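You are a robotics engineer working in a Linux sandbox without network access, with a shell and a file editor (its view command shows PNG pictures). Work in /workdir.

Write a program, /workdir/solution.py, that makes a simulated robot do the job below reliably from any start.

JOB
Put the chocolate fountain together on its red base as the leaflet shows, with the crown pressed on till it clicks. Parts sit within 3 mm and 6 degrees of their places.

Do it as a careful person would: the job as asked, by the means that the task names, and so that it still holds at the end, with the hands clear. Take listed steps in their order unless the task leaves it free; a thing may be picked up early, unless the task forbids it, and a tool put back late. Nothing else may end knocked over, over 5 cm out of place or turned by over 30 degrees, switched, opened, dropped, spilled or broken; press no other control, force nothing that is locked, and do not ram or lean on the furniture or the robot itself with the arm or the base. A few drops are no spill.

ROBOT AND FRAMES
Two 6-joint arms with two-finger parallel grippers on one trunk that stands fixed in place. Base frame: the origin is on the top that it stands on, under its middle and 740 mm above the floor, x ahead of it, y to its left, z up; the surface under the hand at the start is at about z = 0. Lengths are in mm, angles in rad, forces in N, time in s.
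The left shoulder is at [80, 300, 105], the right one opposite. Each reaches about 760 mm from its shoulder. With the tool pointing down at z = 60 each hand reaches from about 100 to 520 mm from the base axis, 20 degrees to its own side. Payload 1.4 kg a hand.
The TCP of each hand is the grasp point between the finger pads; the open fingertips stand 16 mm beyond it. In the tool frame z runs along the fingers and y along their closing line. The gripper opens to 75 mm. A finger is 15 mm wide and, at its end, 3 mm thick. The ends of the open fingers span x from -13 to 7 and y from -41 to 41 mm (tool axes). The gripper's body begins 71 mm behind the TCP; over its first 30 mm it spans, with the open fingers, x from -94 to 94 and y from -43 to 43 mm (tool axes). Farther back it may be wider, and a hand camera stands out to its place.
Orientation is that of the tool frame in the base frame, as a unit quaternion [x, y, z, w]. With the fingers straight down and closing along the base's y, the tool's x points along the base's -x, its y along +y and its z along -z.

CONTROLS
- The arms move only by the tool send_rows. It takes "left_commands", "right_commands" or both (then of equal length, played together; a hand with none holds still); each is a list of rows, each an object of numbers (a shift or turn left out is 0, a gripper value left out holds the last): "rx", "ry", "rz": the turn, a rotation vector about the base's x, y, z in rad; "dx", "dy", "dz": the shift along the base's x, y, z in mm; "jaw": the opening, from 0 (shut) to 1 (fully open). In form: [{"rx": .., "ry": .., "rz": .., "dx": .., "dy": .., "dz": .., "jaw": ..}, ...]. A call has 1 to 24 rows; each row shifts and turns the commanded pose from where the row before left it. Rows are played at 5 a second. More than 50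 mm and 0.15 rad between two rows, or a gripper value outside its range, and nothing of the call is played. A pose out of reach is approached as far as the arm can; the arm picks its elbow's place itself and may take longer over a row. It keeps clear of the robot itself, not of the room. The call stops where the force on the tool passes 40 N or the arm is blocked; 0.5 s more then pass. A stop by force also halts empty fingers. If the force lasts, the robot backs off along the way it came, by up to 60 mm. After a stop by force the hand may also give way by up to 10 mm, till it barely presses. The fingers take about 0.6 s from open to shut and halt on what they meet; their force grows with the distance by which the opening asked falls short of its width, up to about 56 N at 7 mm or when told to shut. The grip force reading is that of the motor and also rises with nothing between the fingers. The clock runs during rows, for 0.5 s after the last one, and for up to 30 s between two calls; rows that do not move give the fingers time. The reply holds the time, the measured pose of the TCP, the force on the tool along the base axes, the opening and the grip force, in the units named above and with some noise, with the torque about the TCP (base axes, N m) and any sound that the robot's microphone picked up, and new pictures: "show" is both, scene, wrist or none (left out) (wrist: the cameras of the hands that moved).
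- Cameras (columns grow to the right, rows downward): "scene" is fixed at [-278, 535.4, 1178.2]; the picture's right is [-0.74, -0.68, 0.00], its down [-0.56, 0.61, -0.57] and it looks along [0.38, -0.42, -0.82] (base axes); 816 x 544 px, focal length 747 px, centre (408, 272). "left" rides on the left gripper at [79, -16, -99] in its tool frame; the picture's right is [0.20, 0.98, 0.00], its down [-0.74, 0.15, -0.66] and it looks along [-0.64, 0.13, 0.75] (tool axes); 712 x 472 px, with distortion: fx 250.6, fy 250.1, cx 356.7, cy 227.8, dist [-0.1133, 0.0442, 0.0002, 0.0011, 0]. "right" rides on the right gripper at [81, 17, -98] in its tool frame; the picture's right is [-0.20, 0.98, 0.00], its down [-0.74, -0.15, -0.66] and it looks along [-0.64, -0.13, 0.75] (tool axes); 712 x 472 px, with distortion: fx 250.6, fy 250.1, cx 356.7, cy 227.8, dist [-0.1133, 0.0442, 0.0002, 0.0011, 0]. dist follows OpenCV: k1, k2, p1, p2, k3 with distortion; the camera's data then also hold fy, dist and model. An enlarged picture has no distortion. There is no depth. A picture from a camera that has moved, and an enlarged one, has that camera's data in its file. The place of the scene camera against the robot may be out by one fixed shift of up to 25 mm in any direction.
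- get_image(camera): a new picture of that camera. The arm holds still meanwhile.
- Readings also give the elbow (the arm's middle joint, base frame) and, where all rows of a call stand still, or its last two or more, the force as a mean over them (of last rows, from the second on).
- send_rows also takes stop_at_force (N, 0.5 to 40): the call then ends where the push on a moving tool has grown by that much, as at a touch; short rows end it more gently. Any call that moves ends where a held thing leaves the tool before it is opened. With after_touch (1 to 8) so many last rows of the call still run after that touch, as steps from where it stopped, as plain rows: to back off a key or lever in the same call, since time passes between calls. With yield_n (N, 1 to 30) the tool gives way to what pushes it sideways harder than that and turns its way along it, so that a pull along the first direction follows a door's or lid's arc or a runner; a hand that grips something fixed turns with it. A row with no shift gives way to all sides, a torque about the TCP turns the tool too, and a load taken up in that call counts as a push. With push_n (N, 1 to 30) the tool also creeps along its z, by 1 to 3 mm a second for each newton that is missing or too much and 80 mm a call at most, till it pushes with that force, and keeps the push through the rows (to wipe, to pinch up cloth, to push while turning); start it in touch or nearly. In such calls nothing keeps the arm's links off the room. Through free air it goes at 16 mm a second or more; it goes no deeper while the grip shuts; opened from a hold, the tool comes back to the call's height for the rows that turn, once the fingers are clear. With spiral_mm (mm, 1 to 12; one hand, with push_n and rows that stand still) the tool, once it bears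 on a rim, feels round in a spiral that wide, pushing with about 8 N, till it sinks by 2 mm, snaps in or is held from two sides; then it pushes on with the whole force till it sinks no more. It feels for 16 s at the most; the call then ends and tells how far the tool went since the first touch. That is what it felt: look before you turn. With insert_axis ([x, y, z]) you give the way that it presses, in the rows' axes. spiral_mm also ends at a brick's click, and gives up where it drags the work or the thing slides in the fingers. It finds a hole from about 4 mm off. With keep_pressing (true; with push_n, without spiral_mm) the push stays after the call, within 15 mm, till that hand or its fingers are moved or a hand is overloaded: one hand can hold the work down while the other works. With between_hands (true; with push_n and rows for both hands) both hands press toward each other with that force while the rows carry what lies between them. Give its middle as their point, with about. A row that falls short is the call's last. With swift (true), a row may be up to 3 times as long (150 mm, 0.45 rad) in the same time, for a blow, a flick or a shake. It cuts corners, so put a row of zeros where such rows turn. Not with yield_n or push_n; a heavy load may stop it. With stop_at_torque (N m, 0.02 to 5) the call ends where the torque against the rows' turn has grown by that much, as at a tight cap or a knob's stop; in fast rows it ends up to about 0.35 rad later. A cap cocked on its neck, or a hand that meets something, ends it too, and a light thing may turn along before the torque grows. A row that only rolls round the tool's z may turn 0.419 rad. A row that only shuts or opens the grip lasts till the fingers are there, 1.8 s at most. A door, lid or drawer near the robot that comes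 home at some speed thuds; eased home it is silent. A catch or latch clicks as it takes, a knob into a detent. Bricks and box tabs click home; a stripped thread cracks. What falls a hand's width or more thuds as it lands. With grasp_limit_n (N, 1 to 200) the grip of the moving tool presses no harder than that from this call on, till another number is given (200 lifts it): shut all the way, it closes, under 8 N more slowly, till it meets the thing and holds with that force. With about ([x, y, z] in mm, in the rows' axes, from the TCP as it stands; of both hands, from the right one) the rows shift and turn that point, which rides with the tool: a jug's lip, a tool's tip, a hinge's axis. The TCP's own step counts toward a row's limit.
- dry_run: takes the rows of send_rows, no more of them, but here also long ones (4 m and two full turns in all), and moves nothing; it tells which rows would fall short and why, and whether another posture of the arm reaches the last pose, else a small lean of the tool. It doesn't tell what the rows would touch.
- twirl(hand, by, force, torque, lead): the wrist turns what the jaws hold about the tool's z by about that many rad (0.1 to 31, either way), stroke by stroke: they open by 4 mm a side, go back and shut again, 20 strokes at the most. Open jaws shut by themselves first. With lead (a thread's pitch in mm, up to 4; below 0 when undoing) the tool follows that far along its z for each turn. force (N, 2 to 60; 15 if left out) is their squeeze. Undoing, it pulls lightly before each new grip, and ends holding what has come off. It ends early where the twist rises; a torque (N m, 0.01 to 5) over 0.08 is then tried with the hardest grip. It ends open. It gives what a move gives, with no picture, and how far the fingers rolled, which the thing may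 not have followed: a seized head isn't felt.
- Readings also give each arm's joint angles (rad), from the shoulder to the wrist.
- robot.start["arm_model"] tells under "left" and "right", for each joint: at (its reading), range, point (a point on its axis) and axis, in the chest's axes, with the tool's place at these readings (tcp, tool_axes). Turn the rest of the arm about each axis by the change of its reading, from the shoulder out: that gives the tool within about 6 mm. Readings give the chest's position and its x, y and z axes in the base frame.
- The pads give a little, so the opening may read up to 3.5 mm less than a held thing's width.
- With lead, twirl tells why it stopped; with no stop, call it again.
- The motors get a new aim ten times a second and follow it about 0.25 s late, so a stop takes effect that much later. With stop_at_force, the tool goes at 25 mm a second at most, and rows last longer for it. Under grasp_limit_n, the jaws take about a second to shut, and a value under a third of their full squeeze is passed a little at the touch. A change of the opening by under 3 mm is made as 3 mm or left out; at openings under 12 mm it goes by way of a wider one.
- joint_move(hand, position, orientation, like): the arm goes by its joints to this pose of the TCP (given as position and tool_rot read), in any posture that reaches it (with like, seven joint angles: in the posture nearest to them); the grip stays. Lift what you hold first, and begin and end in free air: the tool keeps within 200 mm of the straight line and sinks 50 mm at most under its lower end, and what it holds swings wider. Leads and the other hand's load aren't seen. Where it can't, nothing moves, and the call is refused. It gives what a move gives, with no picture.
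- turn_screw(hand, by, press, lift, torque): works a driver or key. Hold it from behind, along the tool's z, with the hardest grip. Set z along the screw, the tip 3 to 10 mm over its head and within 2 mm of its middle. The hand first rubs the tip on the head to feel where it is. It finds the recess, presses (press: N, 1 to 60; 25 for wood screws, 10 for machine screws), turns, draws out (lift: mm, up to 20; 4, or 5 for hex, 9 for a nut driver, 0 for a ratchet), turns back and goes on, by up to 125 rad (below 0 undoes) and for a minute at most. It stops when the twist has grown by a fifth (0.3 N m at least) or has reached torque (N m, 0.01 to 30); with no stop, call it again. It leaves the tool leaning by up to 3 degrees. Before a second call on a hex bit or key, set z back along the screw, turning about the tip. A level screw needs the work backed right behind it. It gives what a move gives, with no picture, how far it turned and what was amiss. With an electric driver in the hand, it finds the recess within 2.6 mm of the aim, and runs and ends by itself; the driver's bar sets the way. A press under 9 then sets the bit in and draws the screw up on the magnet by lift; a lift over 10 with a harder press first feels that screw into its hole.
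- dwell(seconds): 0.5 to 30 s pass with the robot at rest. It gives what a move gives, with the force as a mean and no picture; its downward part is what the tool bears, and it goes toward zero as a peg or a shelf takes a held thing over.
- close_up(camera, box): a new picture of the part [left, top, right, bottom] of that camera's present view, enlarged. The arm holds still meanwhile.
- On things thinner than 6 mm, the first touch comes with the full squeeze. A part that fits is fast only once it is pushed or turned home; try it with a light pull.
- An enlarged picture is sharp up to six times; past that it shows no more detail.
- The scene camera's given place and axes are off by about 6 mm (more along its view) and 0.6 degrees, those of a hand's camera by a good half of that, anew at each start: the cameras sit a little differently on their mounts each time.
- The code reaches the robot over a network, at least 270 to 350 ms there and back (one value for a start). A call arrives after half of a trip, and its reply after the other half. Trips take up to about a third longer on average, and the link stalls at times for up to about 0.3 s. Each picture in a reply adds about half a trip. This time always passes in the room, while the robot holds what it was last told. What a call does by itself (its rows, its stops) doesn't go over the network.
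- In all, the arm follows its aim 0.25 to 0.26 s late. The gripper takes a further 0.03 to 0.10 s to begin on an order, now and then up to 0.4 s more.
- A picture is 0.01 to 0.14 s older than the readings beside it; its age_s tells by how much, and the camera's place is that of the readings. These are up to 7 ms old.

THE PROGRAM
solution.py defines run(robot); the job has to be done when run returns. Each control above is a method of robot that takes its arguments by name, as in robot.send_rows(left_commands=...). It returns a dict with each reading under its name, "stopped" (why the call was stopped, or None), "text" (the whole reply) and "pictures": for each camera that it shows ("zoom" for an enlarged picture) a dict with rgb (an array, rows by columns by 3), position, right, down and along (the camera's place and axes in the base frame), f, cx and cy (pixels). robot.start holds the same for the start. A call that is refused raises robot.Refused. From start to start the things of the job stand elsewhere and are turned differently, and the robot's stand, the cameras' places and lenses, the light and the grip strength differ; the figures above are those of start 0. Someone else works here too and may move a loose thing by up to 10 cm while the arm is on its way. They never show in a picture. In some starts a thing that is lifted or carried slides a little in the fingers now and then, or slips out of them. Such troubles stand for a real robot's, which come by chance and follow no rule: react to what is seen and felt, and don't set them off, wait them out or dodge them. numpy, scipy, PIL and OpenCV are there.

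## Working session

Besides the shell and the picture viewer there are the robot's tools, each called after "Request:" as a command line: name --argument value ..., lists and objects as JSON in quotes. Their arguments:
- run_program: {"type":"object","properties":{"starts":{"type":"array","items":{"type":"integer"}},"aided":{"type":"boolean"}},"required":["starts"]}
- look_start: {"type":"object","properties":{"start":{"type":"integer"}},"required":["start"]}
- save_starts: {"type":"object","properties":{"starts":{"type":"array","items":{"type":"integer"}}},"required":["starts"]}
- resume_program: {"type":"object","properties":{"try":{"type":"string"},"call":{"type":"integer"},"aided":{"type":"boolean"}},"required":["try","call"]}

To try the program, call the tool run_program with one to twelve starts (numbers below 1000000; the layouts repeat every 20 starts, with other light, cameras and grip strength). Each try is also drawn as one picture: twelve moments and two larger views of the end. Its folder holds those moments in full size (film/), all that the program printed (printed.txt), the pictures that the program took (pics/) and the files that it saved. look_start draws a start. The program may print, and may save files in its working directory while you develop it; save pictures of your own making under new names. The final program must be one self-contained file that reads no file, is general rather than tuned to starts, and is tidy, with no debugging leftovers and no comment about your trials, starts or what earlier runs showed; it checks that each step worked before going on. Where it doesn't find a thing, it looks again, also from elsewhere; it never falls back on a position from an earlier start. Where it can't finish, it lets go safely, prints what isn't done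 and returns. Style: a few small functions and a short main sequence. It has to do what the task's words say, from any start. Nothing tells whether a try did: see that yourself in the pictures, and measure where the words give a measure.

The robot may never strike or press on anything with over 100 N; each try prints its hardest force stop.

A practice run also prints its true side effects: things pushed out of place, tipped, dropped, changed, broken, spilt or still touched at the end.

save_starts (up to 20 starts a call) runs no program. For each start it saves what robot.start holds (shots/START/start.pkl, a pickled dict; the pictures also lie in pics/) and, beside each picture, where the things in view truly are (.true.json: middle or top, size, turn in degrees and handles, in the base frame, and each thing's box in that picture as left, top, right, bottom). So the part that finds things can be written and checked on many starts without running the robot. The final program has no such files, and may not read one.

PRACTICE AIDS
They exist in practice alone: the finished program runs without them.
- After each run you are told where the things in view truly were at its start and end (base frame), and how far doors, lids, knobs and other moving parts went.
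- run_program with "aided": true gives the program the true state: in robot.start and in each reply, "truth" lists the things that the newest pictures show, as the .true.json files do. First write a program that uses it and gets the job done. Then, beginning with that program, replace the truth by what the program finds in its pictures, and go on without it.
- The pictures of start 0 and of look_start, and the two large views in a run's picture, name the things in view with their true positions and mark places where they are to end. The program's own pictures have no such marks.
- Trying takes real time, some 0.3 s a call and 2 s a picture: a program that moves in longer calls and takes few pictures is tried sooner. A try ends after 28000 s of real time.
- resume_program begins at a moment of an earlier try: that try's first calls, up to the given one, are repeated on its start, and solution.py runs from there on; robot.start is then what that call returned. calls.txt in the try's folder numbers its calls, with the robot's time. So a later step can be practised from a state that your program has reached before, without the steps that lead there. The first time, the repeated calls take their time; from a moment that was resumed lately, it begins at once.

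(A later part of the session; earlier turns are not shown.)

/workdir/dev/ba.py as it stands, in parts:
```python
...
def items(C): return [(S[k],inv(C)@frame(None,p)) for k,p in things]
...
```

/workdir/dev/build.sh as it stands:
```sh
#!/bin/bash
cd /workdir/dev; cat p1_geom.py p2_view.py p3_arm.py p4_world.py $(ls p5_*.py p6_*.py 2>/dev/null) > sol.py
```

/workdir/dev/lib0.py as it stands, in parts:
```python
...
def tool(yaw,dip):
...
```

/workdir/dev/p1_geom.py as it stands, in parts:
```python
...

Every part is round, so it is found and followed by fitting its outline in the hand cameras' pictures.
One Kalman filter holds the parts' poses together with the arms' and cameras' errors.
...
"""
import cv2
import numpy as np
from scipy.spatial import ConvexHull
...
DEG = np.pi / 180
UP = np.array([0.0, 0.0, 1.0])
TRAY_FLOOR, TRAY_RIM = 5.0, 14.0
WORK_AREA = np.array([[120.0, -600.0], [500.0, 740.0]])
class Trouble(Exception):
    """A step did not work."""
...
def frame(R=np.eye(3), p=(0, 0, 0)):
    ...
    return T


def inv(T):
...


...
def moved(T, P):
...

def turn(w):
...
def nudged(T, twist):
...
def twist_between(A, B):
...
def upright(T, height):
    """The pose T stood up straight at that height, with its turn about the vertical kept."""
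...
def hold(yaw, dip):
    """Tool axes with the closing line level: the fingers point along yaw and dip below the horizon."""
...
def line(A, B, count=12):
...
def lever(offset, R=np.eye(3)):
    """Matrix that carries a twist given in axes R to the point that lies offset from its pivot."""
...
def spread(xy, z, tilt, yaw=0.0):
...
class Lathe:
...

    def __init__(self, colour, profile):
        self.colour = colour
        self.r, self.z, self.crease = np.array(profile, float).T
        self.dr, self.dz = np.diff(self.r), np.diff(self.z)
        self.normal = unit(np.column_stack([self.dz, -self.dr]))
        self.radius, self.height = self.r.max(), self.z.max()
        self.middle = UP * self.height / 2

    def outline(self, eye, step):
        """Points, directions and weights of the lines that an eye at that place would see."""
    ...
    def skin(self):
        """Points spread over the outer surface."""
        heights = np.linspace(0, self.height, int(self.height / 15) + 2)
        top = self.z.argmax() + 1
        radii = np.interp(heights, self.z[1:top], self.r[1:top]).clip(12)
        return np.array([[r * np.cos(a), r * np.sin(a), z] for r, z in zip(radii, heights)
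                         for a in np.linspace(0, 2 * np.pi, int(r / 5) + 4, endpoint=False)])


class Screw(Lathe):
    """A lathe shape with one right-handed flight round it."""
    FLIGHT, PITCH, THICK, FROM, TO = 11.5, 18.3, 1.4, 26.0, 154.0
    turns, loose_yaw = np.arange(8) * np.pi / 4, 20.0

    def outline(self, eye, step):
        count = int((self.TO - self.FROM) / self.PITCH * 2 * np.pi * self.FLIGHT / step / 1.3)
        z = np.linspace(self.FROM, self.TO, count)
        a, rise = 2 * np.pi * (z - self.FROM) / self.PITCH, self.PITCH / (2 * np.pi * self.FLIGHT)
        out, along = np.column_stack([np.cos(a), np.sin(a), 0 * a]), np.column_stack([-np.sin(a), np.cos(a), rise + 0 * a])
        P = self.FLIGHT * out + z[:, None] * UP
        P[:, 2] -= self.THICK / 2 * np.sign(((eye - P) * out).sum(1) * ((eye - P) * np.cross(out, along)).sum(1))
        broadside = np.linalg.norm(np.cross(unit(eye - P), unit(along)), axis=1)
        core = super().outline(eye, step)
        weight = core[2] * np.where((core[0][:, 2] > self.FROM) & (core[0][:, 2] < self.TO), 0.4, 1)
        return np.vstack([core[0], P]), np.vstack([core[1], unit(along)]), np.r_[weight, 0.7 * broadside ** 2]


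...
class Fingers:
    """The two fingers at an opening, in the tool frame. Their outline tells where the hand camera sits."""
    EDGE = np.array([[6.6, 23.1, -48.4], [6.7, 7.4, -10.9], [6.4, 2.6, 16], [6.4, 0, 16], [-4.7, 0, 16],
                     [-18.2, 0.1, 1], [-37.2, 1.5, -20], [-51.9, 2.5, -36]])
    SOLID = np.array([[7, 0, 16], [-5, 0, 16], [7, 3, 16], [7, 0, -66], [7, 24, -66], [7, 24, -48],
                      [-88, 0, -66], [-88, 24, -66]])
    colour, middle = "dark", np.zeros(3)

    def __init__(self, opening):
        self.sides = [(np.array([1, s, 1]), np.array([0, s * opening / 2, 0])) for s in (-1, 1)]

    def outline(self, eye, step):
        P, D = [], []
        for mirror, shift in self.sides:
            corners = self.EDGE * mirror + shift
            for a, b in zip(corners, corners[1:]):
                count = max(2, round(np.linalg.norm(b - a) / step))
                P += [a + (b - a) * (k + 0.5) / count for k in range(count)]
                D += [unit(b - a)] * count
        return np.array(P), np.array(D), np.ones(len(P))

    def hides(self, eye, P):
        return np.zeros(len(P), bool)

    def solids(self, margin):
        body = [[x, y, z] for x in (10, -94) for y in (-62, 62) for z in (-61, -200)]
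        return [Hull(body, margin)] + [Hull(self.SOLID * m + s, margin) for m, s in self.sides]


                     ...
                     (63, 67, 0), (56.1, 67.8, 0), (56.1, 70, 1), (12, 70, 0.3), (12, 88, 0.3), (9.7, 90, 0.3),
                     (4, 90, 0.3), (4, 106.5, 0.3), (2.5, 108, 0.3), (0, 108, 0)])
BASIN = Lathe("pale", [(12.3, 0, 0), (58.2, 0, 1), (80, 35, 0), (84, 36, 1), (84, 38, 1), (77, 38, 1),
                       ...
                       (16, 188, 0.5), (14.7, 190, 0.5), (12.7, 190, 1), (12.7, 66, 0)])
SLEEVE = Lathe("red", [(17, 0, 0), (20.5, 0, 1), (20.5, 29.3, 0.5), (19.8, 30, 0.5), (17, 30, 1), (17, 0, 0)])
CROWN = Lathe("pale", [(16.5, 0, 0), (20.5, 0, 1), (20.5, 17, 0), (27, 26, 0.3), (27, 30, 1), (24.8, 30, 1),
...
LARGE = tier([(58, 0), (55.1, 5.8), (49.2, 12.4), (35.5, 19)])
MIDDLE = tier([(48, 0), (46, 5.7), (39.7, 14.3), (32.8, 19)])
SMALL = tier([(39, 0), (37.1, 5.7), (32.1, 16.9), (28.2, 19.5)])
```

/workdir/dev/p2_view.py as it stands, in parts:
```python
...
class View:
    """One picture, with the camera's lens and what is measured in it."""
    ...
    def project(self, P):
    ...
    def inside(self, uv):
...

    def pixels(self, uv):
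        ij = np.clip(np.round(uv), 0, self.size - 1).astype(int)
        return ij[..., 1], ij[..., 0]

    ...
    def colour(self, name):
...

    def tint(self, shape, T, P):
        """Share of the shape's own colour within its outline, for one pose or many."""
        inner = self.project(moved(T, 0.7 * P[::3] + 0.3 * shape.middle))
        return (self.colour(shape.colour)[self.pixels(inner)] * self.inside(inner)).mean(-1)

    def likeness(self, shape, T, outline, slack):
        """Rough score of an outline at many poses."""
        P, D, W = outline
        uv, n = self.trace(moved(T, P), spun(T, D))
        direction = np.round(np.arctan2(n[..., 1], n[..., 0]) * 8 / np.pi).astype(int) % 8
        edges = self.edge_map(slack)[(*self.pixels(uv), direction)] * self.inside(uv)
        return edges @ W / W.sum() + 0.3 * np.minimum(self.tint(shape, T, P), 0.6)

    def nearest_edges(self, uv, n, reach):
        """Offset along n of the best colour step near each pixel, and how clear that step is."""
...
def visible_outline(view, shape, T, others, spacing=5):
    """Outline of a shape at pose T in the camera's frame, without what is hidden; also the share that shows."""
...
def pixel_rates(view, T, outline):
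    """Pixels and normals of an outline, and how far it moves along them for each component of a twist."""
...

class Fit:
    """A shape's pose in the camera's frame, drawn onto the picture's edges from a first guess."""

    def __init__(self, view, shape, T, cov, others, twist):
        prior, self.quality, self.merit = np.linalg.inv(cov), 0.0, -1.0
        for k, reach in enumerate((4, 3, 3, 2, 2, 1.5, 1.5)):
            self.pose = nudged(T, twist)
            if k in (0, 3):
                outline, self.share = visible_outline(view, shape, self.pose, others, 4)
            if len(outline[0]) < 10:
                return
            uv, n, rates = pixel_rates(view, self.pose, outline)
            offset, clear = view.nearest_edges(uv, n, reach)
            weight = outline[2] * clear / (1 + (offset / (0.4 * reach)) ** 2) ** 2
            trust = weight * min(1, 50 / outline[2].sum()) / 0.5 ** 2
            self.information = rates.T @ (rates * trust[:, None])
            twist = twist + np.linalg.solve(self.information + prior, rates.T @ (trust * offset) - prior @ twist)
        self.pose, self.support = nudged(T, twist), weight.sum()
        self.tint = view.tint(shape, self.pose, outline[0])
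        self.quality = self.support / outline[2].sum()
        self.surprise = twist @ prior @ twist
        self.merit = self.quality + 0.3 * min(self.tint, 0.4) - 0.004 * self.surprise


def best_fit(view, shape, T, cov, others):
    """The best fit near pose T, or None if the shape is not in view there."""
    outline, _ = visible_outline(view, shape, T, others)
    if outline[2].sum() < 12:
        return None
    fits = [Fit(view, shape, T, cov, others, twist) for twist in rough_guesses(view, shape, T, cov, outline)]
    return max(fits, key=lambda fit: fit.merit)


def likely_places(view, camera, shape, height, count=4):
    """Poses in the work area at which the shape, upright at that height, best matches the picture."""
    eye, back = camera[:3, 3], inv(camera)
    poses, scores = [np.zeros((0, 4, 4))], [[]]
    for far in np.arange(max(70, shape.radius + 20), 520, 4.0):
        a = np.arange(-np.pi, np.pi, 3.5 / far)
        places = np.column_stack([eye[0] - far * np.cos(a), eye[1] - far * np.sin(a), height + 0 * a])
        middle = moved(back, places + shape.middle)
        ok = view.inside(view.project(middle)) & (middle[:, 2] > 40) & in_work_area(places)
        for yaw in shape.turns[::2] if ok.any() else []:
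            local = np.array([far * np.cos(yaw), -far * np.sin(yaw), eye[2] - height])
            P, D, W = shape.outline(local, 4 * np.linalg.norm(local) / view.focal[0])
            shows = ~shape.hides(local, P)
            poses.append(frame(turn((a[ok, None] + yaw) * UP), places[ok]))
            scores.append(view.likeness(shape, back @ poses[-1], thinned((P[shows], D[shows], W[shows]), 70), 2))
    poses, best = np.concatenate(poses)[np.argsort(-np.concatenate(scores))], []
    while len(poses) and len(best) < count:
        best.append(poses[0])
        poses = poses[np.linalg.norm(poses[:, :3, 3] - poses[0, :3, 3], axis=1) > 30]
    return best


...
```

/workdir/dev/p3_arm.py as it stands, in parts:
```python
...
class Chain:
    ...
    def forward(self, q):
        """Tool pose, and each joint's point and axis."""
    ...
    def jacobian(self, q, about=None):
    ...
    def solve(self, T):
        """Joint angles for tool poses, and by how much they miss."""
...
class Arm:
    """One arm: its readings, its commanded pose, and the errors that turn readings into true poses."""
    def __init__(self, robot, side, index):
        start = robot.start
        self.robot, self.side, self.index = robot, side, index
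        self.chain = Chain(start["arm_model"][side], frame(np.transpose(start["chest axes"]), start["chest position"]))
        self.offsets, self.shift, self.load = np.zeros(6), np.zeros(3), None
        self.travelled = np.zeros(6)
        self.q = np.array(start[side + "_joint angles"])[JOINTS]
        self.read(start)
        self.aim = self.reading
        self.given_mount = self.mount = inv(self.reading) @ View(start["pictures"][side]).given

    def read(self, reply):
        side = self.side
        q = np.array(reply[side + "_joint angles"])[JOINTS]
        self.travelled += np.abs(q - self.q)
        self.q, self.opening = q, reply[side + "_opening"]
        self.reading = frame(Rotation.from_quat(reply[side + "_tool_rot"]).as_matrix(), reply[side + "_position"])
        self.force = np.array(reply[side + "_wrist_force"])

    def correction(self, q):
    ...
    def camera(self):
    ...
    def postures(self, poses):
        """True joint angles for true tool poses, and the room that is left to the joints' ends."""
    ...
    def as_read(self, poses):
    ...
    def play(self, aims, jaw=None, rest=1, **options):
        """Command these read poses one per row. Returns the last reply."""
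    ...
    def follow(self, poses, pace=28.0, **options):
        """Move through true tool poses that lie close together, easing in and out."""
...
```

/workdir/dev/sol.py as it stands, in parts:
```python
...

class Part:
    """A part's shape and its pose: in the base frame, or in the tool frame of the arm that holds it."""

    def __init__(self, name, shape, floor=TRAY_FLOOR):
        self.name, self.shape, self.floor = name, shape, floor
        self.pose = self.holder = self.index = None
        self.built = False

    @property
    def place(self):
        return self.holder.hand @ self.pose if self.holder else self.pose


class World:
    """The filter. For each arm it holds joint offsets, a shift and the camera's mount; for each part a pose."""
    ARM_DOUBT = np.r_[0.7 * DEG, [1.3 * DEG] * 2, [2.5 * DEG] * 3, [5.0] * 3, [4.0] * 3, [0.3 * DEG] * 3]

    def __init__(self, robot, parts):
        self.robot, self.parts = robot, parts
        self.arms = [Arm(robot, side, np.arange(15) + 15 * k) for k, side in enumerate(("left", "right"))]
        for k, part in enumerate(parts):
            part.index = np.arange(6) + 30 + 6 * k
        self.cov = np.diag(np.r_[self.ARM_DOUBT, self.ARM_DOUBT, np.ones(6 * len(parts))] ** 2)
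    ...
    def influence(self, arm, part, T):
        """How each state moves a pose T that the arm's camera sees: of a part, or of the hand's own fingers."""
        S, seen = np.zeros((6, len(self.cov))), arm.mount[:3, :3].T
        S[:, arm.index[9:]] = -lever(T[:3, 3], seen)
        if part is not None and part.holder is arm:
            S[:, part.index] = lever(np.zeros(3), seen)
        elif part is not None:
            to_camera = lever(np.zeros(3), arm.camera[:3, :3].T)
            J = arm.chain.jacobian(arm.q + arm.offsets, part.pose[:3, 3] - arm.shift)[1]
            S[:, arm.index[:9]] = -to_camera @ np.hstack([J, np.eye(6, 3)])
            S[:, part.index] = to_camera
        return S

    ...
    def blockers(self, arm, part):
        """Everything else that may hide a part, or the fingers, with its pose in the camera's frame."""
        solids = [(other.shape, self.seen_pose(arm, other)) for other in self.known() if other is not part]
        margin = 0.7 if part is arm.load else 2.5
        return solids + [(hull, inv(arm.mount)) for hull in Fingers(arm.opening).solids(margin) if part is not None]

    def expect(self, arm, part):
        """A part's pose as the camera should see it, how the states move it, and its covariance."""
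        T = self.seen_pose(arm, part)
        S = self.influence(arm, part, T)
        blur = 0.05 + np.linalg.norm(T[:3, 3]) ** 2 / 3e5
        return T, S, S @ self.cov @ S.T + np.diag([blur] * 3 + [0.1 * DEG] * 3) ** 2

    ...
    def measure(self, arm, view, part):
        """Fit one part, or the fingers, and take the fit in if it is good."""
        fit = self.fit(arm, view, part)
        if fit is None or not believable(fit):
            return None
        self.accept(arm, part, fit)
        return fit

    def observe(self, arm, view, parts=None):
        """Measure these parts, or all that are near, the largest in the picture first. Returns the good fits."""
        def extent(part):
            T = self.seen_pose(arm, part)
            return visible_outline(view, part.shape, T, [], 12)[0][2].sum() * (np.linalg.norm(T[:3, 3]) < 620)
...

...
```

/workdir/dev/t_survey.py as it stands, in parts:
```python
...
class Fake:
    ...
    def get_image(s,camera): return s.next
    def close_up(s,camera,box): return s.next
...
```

```bash
cd /workdir/dev; df -h /workdir | tail -1; du -sh ../runs; python3 - <<'E'
s=open('p3_arm.py').read()
s=s.replace('''        self.aim = self.reading
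        self.given_mount = self.mount = inv(self.reading) @ View(start["pictures"][side]).given
''','''        self.aim, self.lens = self.reading, View(start["pictures"][side])
        self.given_mount = self.mount = inv(self.reading) @ self.lens.given
''')
s=s.replace('''        self.force = np.array(reply[side + "_wrist_force"])
''','''        self.force, self.text = np.array(reply[side + "_wrist_force"]), reply.get("text", "")
''')
s+='''
    def miss(self, pose, point):
        """The twist, about a point that rides with the tool, from the read pose to a true pose."""
        at = frame(p=point)
        return twist_between(self.reading @ at, self.as_read(pose[None])[0] @ at)

    def shove(self, twist, point, pace=6.0):
        """Shift the command by a twist about a point that rides with the tool."""
        at = frame(p=point)
        count = int(max(np.linalg.norm(twist[:3]) / pace, np.linalg.norm(twist[3:]) / 0.04)) + 1
        return self.play(line(self.aim @ at, nudged(self.aim @ at, twist), count) @ inv(at))

    def settle(self, pose, point=np.zeros(3), within=0.6, tries=6):
        """Go to a near pose, adding what friction and sag leave over to the command. Tells whether it got there."""
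        for k in range(tries + 1):
            miss = self.miss(pose, point)
            off, askew = np.linalg.norm(miss[:3]), np.linalg.norm(miss[3:])
            if off < within and askew < within * DEG + 0.2 * DEG or k == tries or k > 1 and off > 6:
                return off < within + 1.5
            self.shove(miss * np.repeat([1, askew > 0.35 * DEG], 3), point, 6 + off / 5)

    def jaws(self, opening, force=200):
        self.play([], jaw=opening, rest=4, grasp_limit_n=force)
'''
open('p3_arm.py','w').write(s)
E
cat > p4_world.py <<'E'


# ---------------------------------------------------------------- what is where

class Part:
    """A part's shape and its pose: in the base frame, or in the tool frame of the arm that holds it."""

    def __init__(self, name, shape, floor=TRAY_FLOOR):
        self.name, self.shape, self.floor = name, shape, floor
        self.pose = self.holder = self.index = self.carrier = None
        self.covered = False

    @property
    def place(self):
        return self.holder.hand @ self.pose if self.holder else self.pose

    def rides_on(self, other):
        return self is other or self.carrier is not None and self.carrier.rides_on(other)


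class World:
    """The filter. For each arm it holds joint offsets, a shift and the camera's mount; for each part a pose."""
    ARM_DOUBT = np.r_[0.7 * DEG, [1.3 * DEG] * 2, [2.5 * DEG] * 3, [5.0] * 3, [4.0] * 3, [0.3 * DEG] * 3]

    def __init__(self, robot, parts):
        self.robot, self.parts = robot, parts
        self.arms = [Arm(robot, side, np.arange(15) + 15 * k) for k, side in enumerate(("left", "right"))]
        for k, part in enumerate(parts):
            part.index = np.arange(6) + 30 + 6 * k
        self.cov = np.diag(np.r_[self.ARM_DOUBT, self.ARM_DOUBT, np.ones(6 * len(parts))] ** 2)

    def known(self):
        return [part for part in self.parts if part.pose is not None]

    def other(self, arm):
        return self.arms[arm is self.arms[0]]

    def shake(self, part, sigma):
        """Allow for a part having moved by about sigma in its own axes, together with all that it carries."""
        root = np.zeros((len(self.cov), 6))
        for rider in self.known():
            if rider.rides_on(part):
                root[rider.index] = lever((rider.pose - part.pose)[:3, 3], part.pose[:3, :3]) * sigma
        self.cov = self.cov + root @ root.T

    def put(self, part, pose, sigma, holder=None, carrier=None):
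        """Set a part's pose anew; it shares the error of its carrier."""
        part.pose, part.holder, part.carrier = pose, holder, carrier
        change = np.eye(len(self.cov))
        change[part.index] = 0
        if carrier:
            change[np.ix_(part.index, carrier.index)] = lever((pose - carrier.pose)[:3, 3])
        self.cov = change @ self.cov @ change.T
        self.shake(part, sigma)

    def influence(self, arm, part, T):
        """How each state moves a pose T that the arm's camera sees: of a part, or of the hand's own fingers."""
        S, seen = np.zeros((6, len(self.cov))), arm.mount[:3, :3].T
        S[:, arm.index[9:]] = -lever(T[:3, 3], seen)
        if part is None:
            return S
        to_camera = lever(np.zeros(3), arm.camera[:3, :3].T)
        S[:, part.index] = to_camera @ lever(np.zeros(3), part.holder.hand[:3, :3]) if part.holder else to_camera
        for mover, sign in ((arm, -1), (part.holder, 1)):
            if mover:
                J = mover.chain.jacobian(mover.q + mover.offsets, part.place[:3, 3] - mover.shift)[1]
                S[:, mover.index[:9]] += sign * to_camera @ np.hstack([J, np.eye(6, 3)])
        return S

    def correct(self, change):
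        for arm in self.arms:
            d = change[arm.index]
            arm.offsets, arm.shift, arm.mount = arm.offsets + d[:6], arm.shift + d[6:9], nudged(arm.mount, d[9:])
        for part in self.known():
            part.pose = nudged(part.pose, change[part.index])

    def seen_pose(self, arm, part):
        return inv(arm.mount) if part is None else inv(arm.camera) @ part.place

    def blockers(self, arm, part):
        """Everything else that may hide a part, or the fingers, with its pose in the camera's frame."""
        solids = [(other.shape, self.seen_pose(arm, other)) for other in self.known() if other is not part]
        for owner in self.arms if part else []:
            margin = 6 if owner is not arm else 0.7 if part is arm.load else 2
            solids += [(hull, inv(arm.camera) @ owner.hand) for hull in Fingers(owner.opening).solids(margin)]
        return solids

    def expect(self, arm, part):
        """A part's pose as the camera should see it, how the states move it, and its covariance."""
        T = self.seen_pose(arm, part)
        S = self.influence(arm, part, T)
        blur = 0.05 + np.linalg.norm(T[:3, 3]) ** 2 / 3e5
        return T, S, S @ self.cov @ S.T + np.diag([blur] * 3 + [0.1 * DEG] * 3) ** 2

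    def fit(self, arm, view, part):
        T, _, cov = self.expect(arm, part)
        shape = Fingers(arm.opening) if part is None else part.shape
        return best_fit(view, shape, T, cov, self.blockers(arm, part))

    def accept(self, arm, part, fit):
        T, S, cov = self.expect(arm, part)
        gain = self.cov @ S.T
        self.correct(gain @ np.linalg.solve(cov, twist_between(T, fit.pose)))
        self.cov = self.cov - gain @ np.linalg.solve(np.eye(6) + fit.information @ cov, fit.information) @ gain.T
        self.cov = (self.cov + self.cov.T) / 2

    def picture(self, arm, points=None):
        """A new picture from an arm's camera; given points, it is enlarged to hold just those."""
        if points is None:
            picture = self.robot.get_image(camera=arm.side)["pictures"][arm.side]
        else:
            box = arm.lens.box(moved(inv(arm.camera), points))
            picture = self.robot.close_up(camera=arm.side, box=box)["pictures"]["zoom"]
        view = View(picture)
        arm.reading = view.given @ inv(arm.given_mount)
        for each in self.arms:
            way, index = np.minimum(each.travelled, 1.0) ** 0.7, each.index[:9]
            drift = np.r_[(0.01 + 0.1 * way.max() + 0.25 * way) * DEG, [0.03 + 0.8 * way.max()] * 3]
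            self.cov[index, index] += drift ** 2
            each.travelled = np.zeros(6)
        return view

    def measure(self, arm, view, part):
        """Fit one part, or the fingers, and take the fit in if it is good."""
        fit = self.fit(arm, view, part)
        if fit is None or not fit.good():
            return None
        self.accept(arm, part, fit)
        return fit

    def observe(self, arm, view, parts=None):
        """Measure these parts, or all that are near, the largest in the picture first. Returns the good fits."""
        def extent(part):
            T = self.seen_pose(arm, part)
            return visible_outline(view, part.shape, T, [], 12)[0][2].sum() * (np.linalg.norm(T[:3, 3]) < 520)
        sizes = {part: extent(part) for part in parts or self.known() if not part.covered}
        order = sorted((part for part in sizes if sizes[part] > 4), key=sizes.get, reverse=True)
        fits = {part: self.measure(arm, view, part) for part in order}
        return {part: fit for part, fit in fits.items() if fit}

    def vacant(self, part, pose):
        return all(np.linalg.norm((other.pose - pose)[:2, 3]) > 0.7 * (other.shape.radius + part.shape.radius)
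                   for other in self.known() if other is not part and not other.holder)

    def stand(self, arm, part, pose):
        """Put a part where a search with this arm's camera found it."""
        slack = 6 + 500 * np.sqrt(np.diag(self.cov)[arm.index[3]])
        self.put(part, pose, spread(slack, part.floor_doubt, 0.1, part.shape.loose_yaw))

    def try_place(self, arm, view, part, pose):
        """The fit of an unplaced part, were it standing about there, and the pose that this would give it."""
        cov = self.cov
        self.stand(arm, part, pose)
        fit = self.fit(arm, view, part)
        part.pose, self.cov = None, cov
        if fit and fit.quality > 0.2 and fit.share > 0.55:
            return Offer(fit.likeness, part, upright(arm.camera @ fit.pose, part.floor))

    def discover(self, arm, view):
        """Search a picture for the parts whose place is unknown, and confirm each match in an enlarged one."""
        def wanted():
            return {part.shape: part for part in self.parts[::-1] if part.pose is None}
        offers = [self.try_place(arm, view, part, pose) for part in wanted().values()
                  for pose in likely_places(view, arm.camera, part.shape, part.floor) if self.vacant(part, pose)]
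        offers = sorted((offer for offer in offers if offer and offer.score > 0.3), key=lambda offer: -offer.score)
        while offers:
            spot = offers[0].pose
            rivals = [offer for offer in offers if np.linalg.norm((offer.pose - spot)[:3, 3]) < 25]
            offers = [offer for offer in offers if np.linalg.norm((offer.pose - spot)[:3, 3]) >= 25]
            rivals = {offer.part.shape: offer.pose for offer in rivals[::-1]}
            if any(shape in TIERS for shape in rivals):
                rivals = {shape: spot for shape in TIERS} | rivals
            rivals = {wanted()[shape]: pose for shape, pose in rivals.items() if shape in wanted()}
            if any(self.vacant(part, pose) for part, pose in rivals.items()):
                self.confirm(arm, rivals)

    def confirm(self, arm, rivals):
        """Decide in an enlarged picture which of these parts, if any, stands at its supposed pose."""
        view = self.picture(arm, np.vstack([moved(pose, part.shape.skin()) for part, pose in rivals.items()]))
        offers = [self.try_place(arm, view, part, pose) for part, pose in rivals.items()]
        best = max(filter(None, offers), key=lambda offer: offer.score, default=None)
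        if best and best.score > 0.42 and self.vacant(best.part, best.pose):
            self.stand(arm, best.part, best.pose)
            if not self.measure(arm, view, best.part):
                best.part.pose = None
E
python3 - <<'E'
s=open('/workdir/dev/p4_world.py').read()
s=s.replace("        self.covered = False\n","        self.floor_doubt, self.covered = 0.3, False\n")
s=s.replace("class Part:",'Offer = namedtuple("Offer", "score part pose")\n\n\nclass Part:')
open('/workdir/dev/p4_world.py','w').write(s)
s=open('/workdir/dev/p1_geom.py').read()
s=s.replace("import cv2\n","from collections import namedtuple\n\nimport cv2\n")
s+="TIERS = LARGE, MIDDLE, SMALL\n"
s=s.replace('''        radii = np.interp(heights, self.z[1:top], self.r[1:top]).clip(12)
''','''        radii = [max(12, self.r[np.abs(self.z - z) < 9].max(initial=0), np.interp(z, self.z[1:top], self.r[1:top]))
                 for z in heights]
''')
open('/workdir/dev/p1_geom.py','w').write(s)
s=open('/workdir/dev/p2_view.py').read()
s=s.replace('''    def pixels(self, uv):''','''    def box(self, P):
        """A box in the picture's proportions round points given in the camera's frame."""
        uv = np.clip(self.project(P), 0, self.size)
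        low, high = uv.min(0) - 9, uv.max(0) + 9
        half = self.size / 2 * np.clip(((high - low) / self.size).max(), 1 / 5, 1)
        middle = np.clip((low + high) / 2, half, self.size - half)
        return [int(round(x)) for x in (*(middle - half), *(middle + half))]

    def pixels(self, uv):''')
a=s.index('    def tint('); b=s.index('    def likeness')
s=s[:a]+'''    def tint(self, shape, T, P, size=0.7):
        """Share of the shape's own colour along its outline drawn at another size, for one pose or many."""
        uv = self.project(moved(T, size * P[::3] + (1 - size) * shape.middle))
        return (self.colour(shape.colour)[self.pixels(uv)] * self.inside(uv)).mean(-1)

'''+s[b:]
a=s.index('class Fit:'); b=s.index('def best_fit')
s=s[:a]+'''class Fit:
    """A shape's pose in the camera's frame, drawn onto the picture's edges from a first guess."""

    def __init__(self, view, shape, T, cov, others, twist):
        prior, self.quality, self.merit = np.linalg.inv(cov), 0.0, -1.0
        scale = view.focal[0] / np.linalg.norm(moved(T, shape.middle[None]))
        grain = np.hypot(0.6, 0.15 * scale)
        for k, reach in enumerate(grain * np.array([6, 5, 4, 3, 3, 2.5, 2.5])):
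            self.pose = nudged(T, twist)
            if k in (0, 3):
                outline, self.share = visible_outline(view, shape, self.pose, others, 4)
            if len(outline[0]) < 10:
                return
            uv, n, rates = pixel_rates(view, self.pose, outline)
            offset, clear = view.nearest_edges(uv, n, reach)
            weight = outline[2] * clear / (1 + (offset / (0.45 * reach)) ** 2) ** 2
            trust = weight * min(1, 50 / outline[2].sum()) / (0.8 * grain) ** 2
            self.information = rates.T @ (rates * trust[:, None])
            twist = twist + np.linalg.solve(self.information + prior, rates.T @ (trust * offset) - prior @ twist)
        self.pose, self.support = nudged(T, twist), weight.sum()
        self.tint = view.tint(shape, self.pose, outline[0])
        self.quality = self.support / outline[2].sum()
        self.surprise = twist @ prior @ twist
        self.merit = self.quality + 0.3 * min(self.tint, 0.4) - 0.004 * self.surprise
        self.likeness = self.quality + 0.5 * min(self.tint - shape.tint, 0)

    def good(self):
        return self.quality > 0.3 and self.support > 8 and self.surprise < 40


'''+s[b:]
open('/workdir/dev/p2_view.py','w').write(s)
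s=open('/workdir/dev/p1_geom.py').read()
s=s.replace('''    def __init__(self, colour, profile):
        self.colour = colour''','''    def __init__(self, colour, profile, tint=0.6):
        self.colour, self.tint = colour, tint''')
s=s.replace('(0, 108, 0)])','(0, 108, 0)], tint=0.1)').replace('(17, 30, 1), (17, 0, 0)])','(17, 30, 1), (17, 0, 0)], 0.9)')
s=s.replace('colour, middle = "dark", np.zeros(3)','colour, tint, middle = "dark", 0.0, np.zeros(3)')
open('/workdir/dev/p1_geom.py','w').write(s)
E
cat > p5_plan.py <<'E'


# ---------------------------------------------------------------- planning

FINGERTIP = np.array([6.5, 0.0, 16.0])
HAND_BALLS = np.array([[-42, 0, -125, 42], [-42, 0, -165, 45], [88, 0, -108, 30], [55, 0, -110, 20], [20, 0, -110, 20]]
                      + [[x, y, -82, 23] for x in (-8, -42, -76) for y in (-42, 0, 42)], float)
FINGER_BALLS = np.array([[1, 2, 10, 8], [-5, 4, -8, 13], [-12, 8, -30, 19], [-42, 8, -42, 17], [-8, 13, -52, 17],
                         [-70, 13, -58, 15]], float)


def balls(arm, poses, q, opening):
    """The arm and hand as balls (x, y, z, radius) for each pose; the first ones are the hand's."""
    fingers = FINGER_BALLS + [0, opening / 2, 0, 0]
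    hand = np.vstack([HAND_BALLS, fingers, fingers * [1, -1, 1, 1]])
    joints = arm.chain.forward(q)[1] + arm.shift
    links = [joints[:, k] + t * (joints[:, k + 1] - joints[:, k]) for k in (1, 2) for t in np.linspace(0.2, 1, 5)]
    centres = np.concatenate([moved(poses, hand[:, :3]), np.stack(links + [joints[:, 4]], 1)], 1)
    return centres, np.r_[hand[:, 3], [40] * 11], len(hand)


def from_drum(P, centre, radius, top):
    """Signed distance from an upright cylinder that reaches down to the table."""
    out, up = np.linalg.norm(P[..., :2] - centre[:2], axis=-1) - radius, P[..., 2] - top
    return np.where((out > 0) & (up > 0), np.hypot(out, up), np.maximum(out, up))


def clearance(world, arm, poses, opening, ignore=(), load=None):
    """For each tool pose: the gap to everything else, and the room left to the joints' ends."""
    q, room = arm.postures(poses)
    P, radii, count = balls(arm, poses, q, opening)
    if load:
        skin = moved(poses, moved(load[1], load[0].skin()))
        P, radii, count = np.concatenate([skin, P], 1), np.r_[[3] * skin.shape[1], radii], count + skin.shape[1]
    gaps = [from_drum(P, np.zeros(2), 45, 900), np.maximum(LEAFLET_FOOT + 0.35 * P[..., 2] - P[..., 0], P[..., 2] - 270),
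            np.where(np.arange(len(radii)) < count, from_drum(P, arm.chain.foot, 55, 140), 99)]
    for part in world.known():
        if not part.holder and part not in ignore:
            gaps += [from_drum(P, part.pose[:3, 3], r, part.pose[2, 3] + z) for r, z in part.shape.drums]
    idle = world.other(arm)
    centres, sizes, _ = balls(idle, idle.hand[None], idle.q[None] + idle.offsets, idle.opening)
    gaps.append((np.linalg.norm(P[..., None, :] - centres[0], axis=-1) - sizes - 10).min(-1))
    return (np.min(gaps, 0) - radii).min(1), room


def polar(arm, T):
    """A pose as its bearing from the arm's foot and the pose with that bearing taken out."""
    bearing = np.arctan2(*(T[:3, 3] - arm.chain.foot)[1::-1])
    return bearing, inv(frame(turn(bearing * UP), arm.chain.foot)) @ T


def swing(arm, bearing, local):
    return frame(turn(np.multiply.outer(bearing, UP)), arm.chain.foot) @ local


def routes(arm, A, B):
    """Ways from pose A to pose B, the plainest first: lift, draw in, swing round, reach out, lower."""
    (a, first), (b, last) = polar(arm, A), polar(arm, B)
    for reach, height in sorted(product((999, 300, 235), (0, 170, 230, 275, 310, 345)), key=lambda w: w[1] - w[0] / 5):
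        lifted = [frame(T[:3, :3], [T[0, 3], 0, max(T[2, 3], height)]) for T in (first, last)]
        drawn = [frame(T[:3, :3], [min(T[0, 3], reach), 0, T[2, 3]]) for T in lifted]
        keys = [(a, first), (a, lifted[0]), (a, drawn[0]), (b, drawn[1]), (b, lifted[1]), (b, last)]
        way = []
        for (p, P), (q, Q) in zip(keys, keys[1:]):
            count = int(np.ceil((np.linalg.norm(twist_between(P, Q) * np.repeat([1, 150], 3)) + 350 * abs(q - p)) / 22))
            way += [*swing(arm, np.linspace(p, q, count + 1)[1:], line(P, Q, count))] if count else []
        yield np.array(way or [B])


def travel(world, arm, goal, ignore=()):
    """Move the hand, with its load, to a pose by the plainest way that keeps clear."""
    load = arm.load and (arm.load.shape, arm.load.pose)
    ends = clearance(world, arm, np.array([arm.hand, goal]), arm.opening, ignore, load)
    best = -np.inf, None
    for way in routes(arm, arm.hand, goal):
        gap, room = clearance(world, arm, way, arm.opening, ignore, load)
        gone = np.linalg.norm(way[:, None, :3, 3] - [arm.hand[:3, 3], goal[:3, 3]], axis=2)
        needed = np.minimum(25, (ends[0] - 2 + 0.1 * gone).min(1))
        score = min((gap - needed).min(), 300 * (room.min() - min(0.02, ends[1].min() - 0.01)))
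        best = max(best, (score, way), key=lambda pair: pair[0])
        if score >= 0:
            break
    if best[0] < -18:
        raise Trouble(f"the {arm.side} arm has no clear way")
    reply = arm.follow(best[1], pace=20 if load else 30)
    if reply["stopped"]:
        raise Trouble(f"the {arm.side} arm was stopped: {reply['stopped']}")


def outlook(arm, bearing, reach, height, dip):
    """A pose that faces away from the arm's foot; the bearing, in degrees, counts toward the other arm."""
    bearing = -bearing * DEG * np.sign(arm.chain.foot[1])
    return swing(arm, bearing, frame(hold(0.0, dip * DEG), [reach, 0, height]))


def park(world, arm):
    travel(world, arm, outlook(arm, -35, 220, 290, 45))


def gripping(job, foot, yaw, dip):
    """The tool pose that grips the job's part where that stands upright on the point foot."""
    R = hold(yaw, dip)
    ahead = np.stack([np.cos(yaw), np.sin(yaw), 0 * yaw], -1)
    return frame(R, foot + job.grip * UP + 2.5 * ahead - R @ FINGERTIP)


def backed(T, back, up):
    """A tool pose drawn back on the level and lifted."""
    return frame(T[..., :3, :3], T[..., :3, 3] + up * UP - back * np.cross(T[..., :3, 1], UP))


def best_yaw(world, arm, job, dip, foot, offsets, ignore):
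    """The best direction from which to hold a part at a point, and how good it is, with the hand also backed off."""
    bearing = np.arctan2(*(foot - arm.chain.foot)[1::-1])
    aside = np.arange(-50, 51, 10) * DEG
    poses = np.array([backed(gripping(job, foot, bearing + aside, dip), *offset) for offset in offsets])
    gap, room = clearance(world, arm, poses.reshape(-1, 4, 4), job.opening, ignore)
    score = np.minimum(np.minimum(gap, 200 * room), 25).reshape(len(offsets), -1).min(0) - 6 * np.abs(aside)
    return score.max(), bearing + aside[score.argmax()]


def choose_grasp(world, job):
    """The arm, the dip and the directions for taking and placing a part that leave the most room."""
    plans, carrier = [], job.carrier.pose[:3, 3]
    stack = [part for part in world.known() if part.rides_on(world.parts[0])]
    for arm, (rank, dip) in product(world.arms, enumerate(np.array(job.dips) * DEG)):
        take = best_yaw(world, arm, job, dip, job.part.pose[:3, 3], [(0, 0), job.standoff, (0, 60)], [job.part])
        give = best_yaw(world, arm, job, dip, carrier + job.seat * UP, [(0, 0), (60, 0), (0, job.hover - job.seat)], stack)
        span = sum(np.linalg.norm((p - arm.chain.foot)[:2]) for p in (carrier, job.part.pose[:3, 3]))
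        plans.append((min(take[0], give[0]) - 3 * rank - span / 100, min(take[0], give[0]), arm, dip, take[1], give[1]))
    _, room, *plan = max(plans, key=lambda plan: plan[0])
    if room < -4:
        raise Trouble(f"no room to take the {job.part.name}")
    return plan
E
python3 - <<'E'
s=open('/workdir/dev/p1_geom.py').read()
s=s.replace("from collections import namedtuple\n","from collections import namedtuple\nfrom itertools import product\n")
s=s.replace("TRAY_FLOOR, TRAY_RIM = 5.0, 14.0","TRAY_FLOOR, LEAFLET_FOOT = 5.0, 455.0")
s=s.replace('''        self.middle = UP * self.height / 2
''','''        self.middle = UP * self.height / 2
        self.drums = [(r, z) for r, z in zip(self.r, self.z) if not ((self.r >= r) & (self.z >= z) & (self.r + self.z > r + z)).any()]
''')
s=s.replace('''    turns, loose_yaw = np.arange(8) * np.pi / 4, 20.0
''','''    turns, loose_yaw = np.arange(4) * np.pi / 2, 25.0

    def __init__(self, colour, profile):
        super().__init__(colour, profile)
        self.drums = [(self.FLIGHT, self.height)]
''')
open('/workdir/dev/p1_geom.py','w').write(s)
s=open('/workdir/dev/p2_view.py').read()
s=s.replace("shape.turns[::2]","shape.turns")
open('/workdir/dev/p2_view.py','w').write(s)
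E
```

```text
/dev/vda        252G  1.8G   80G   3% /
265M	../runs
```

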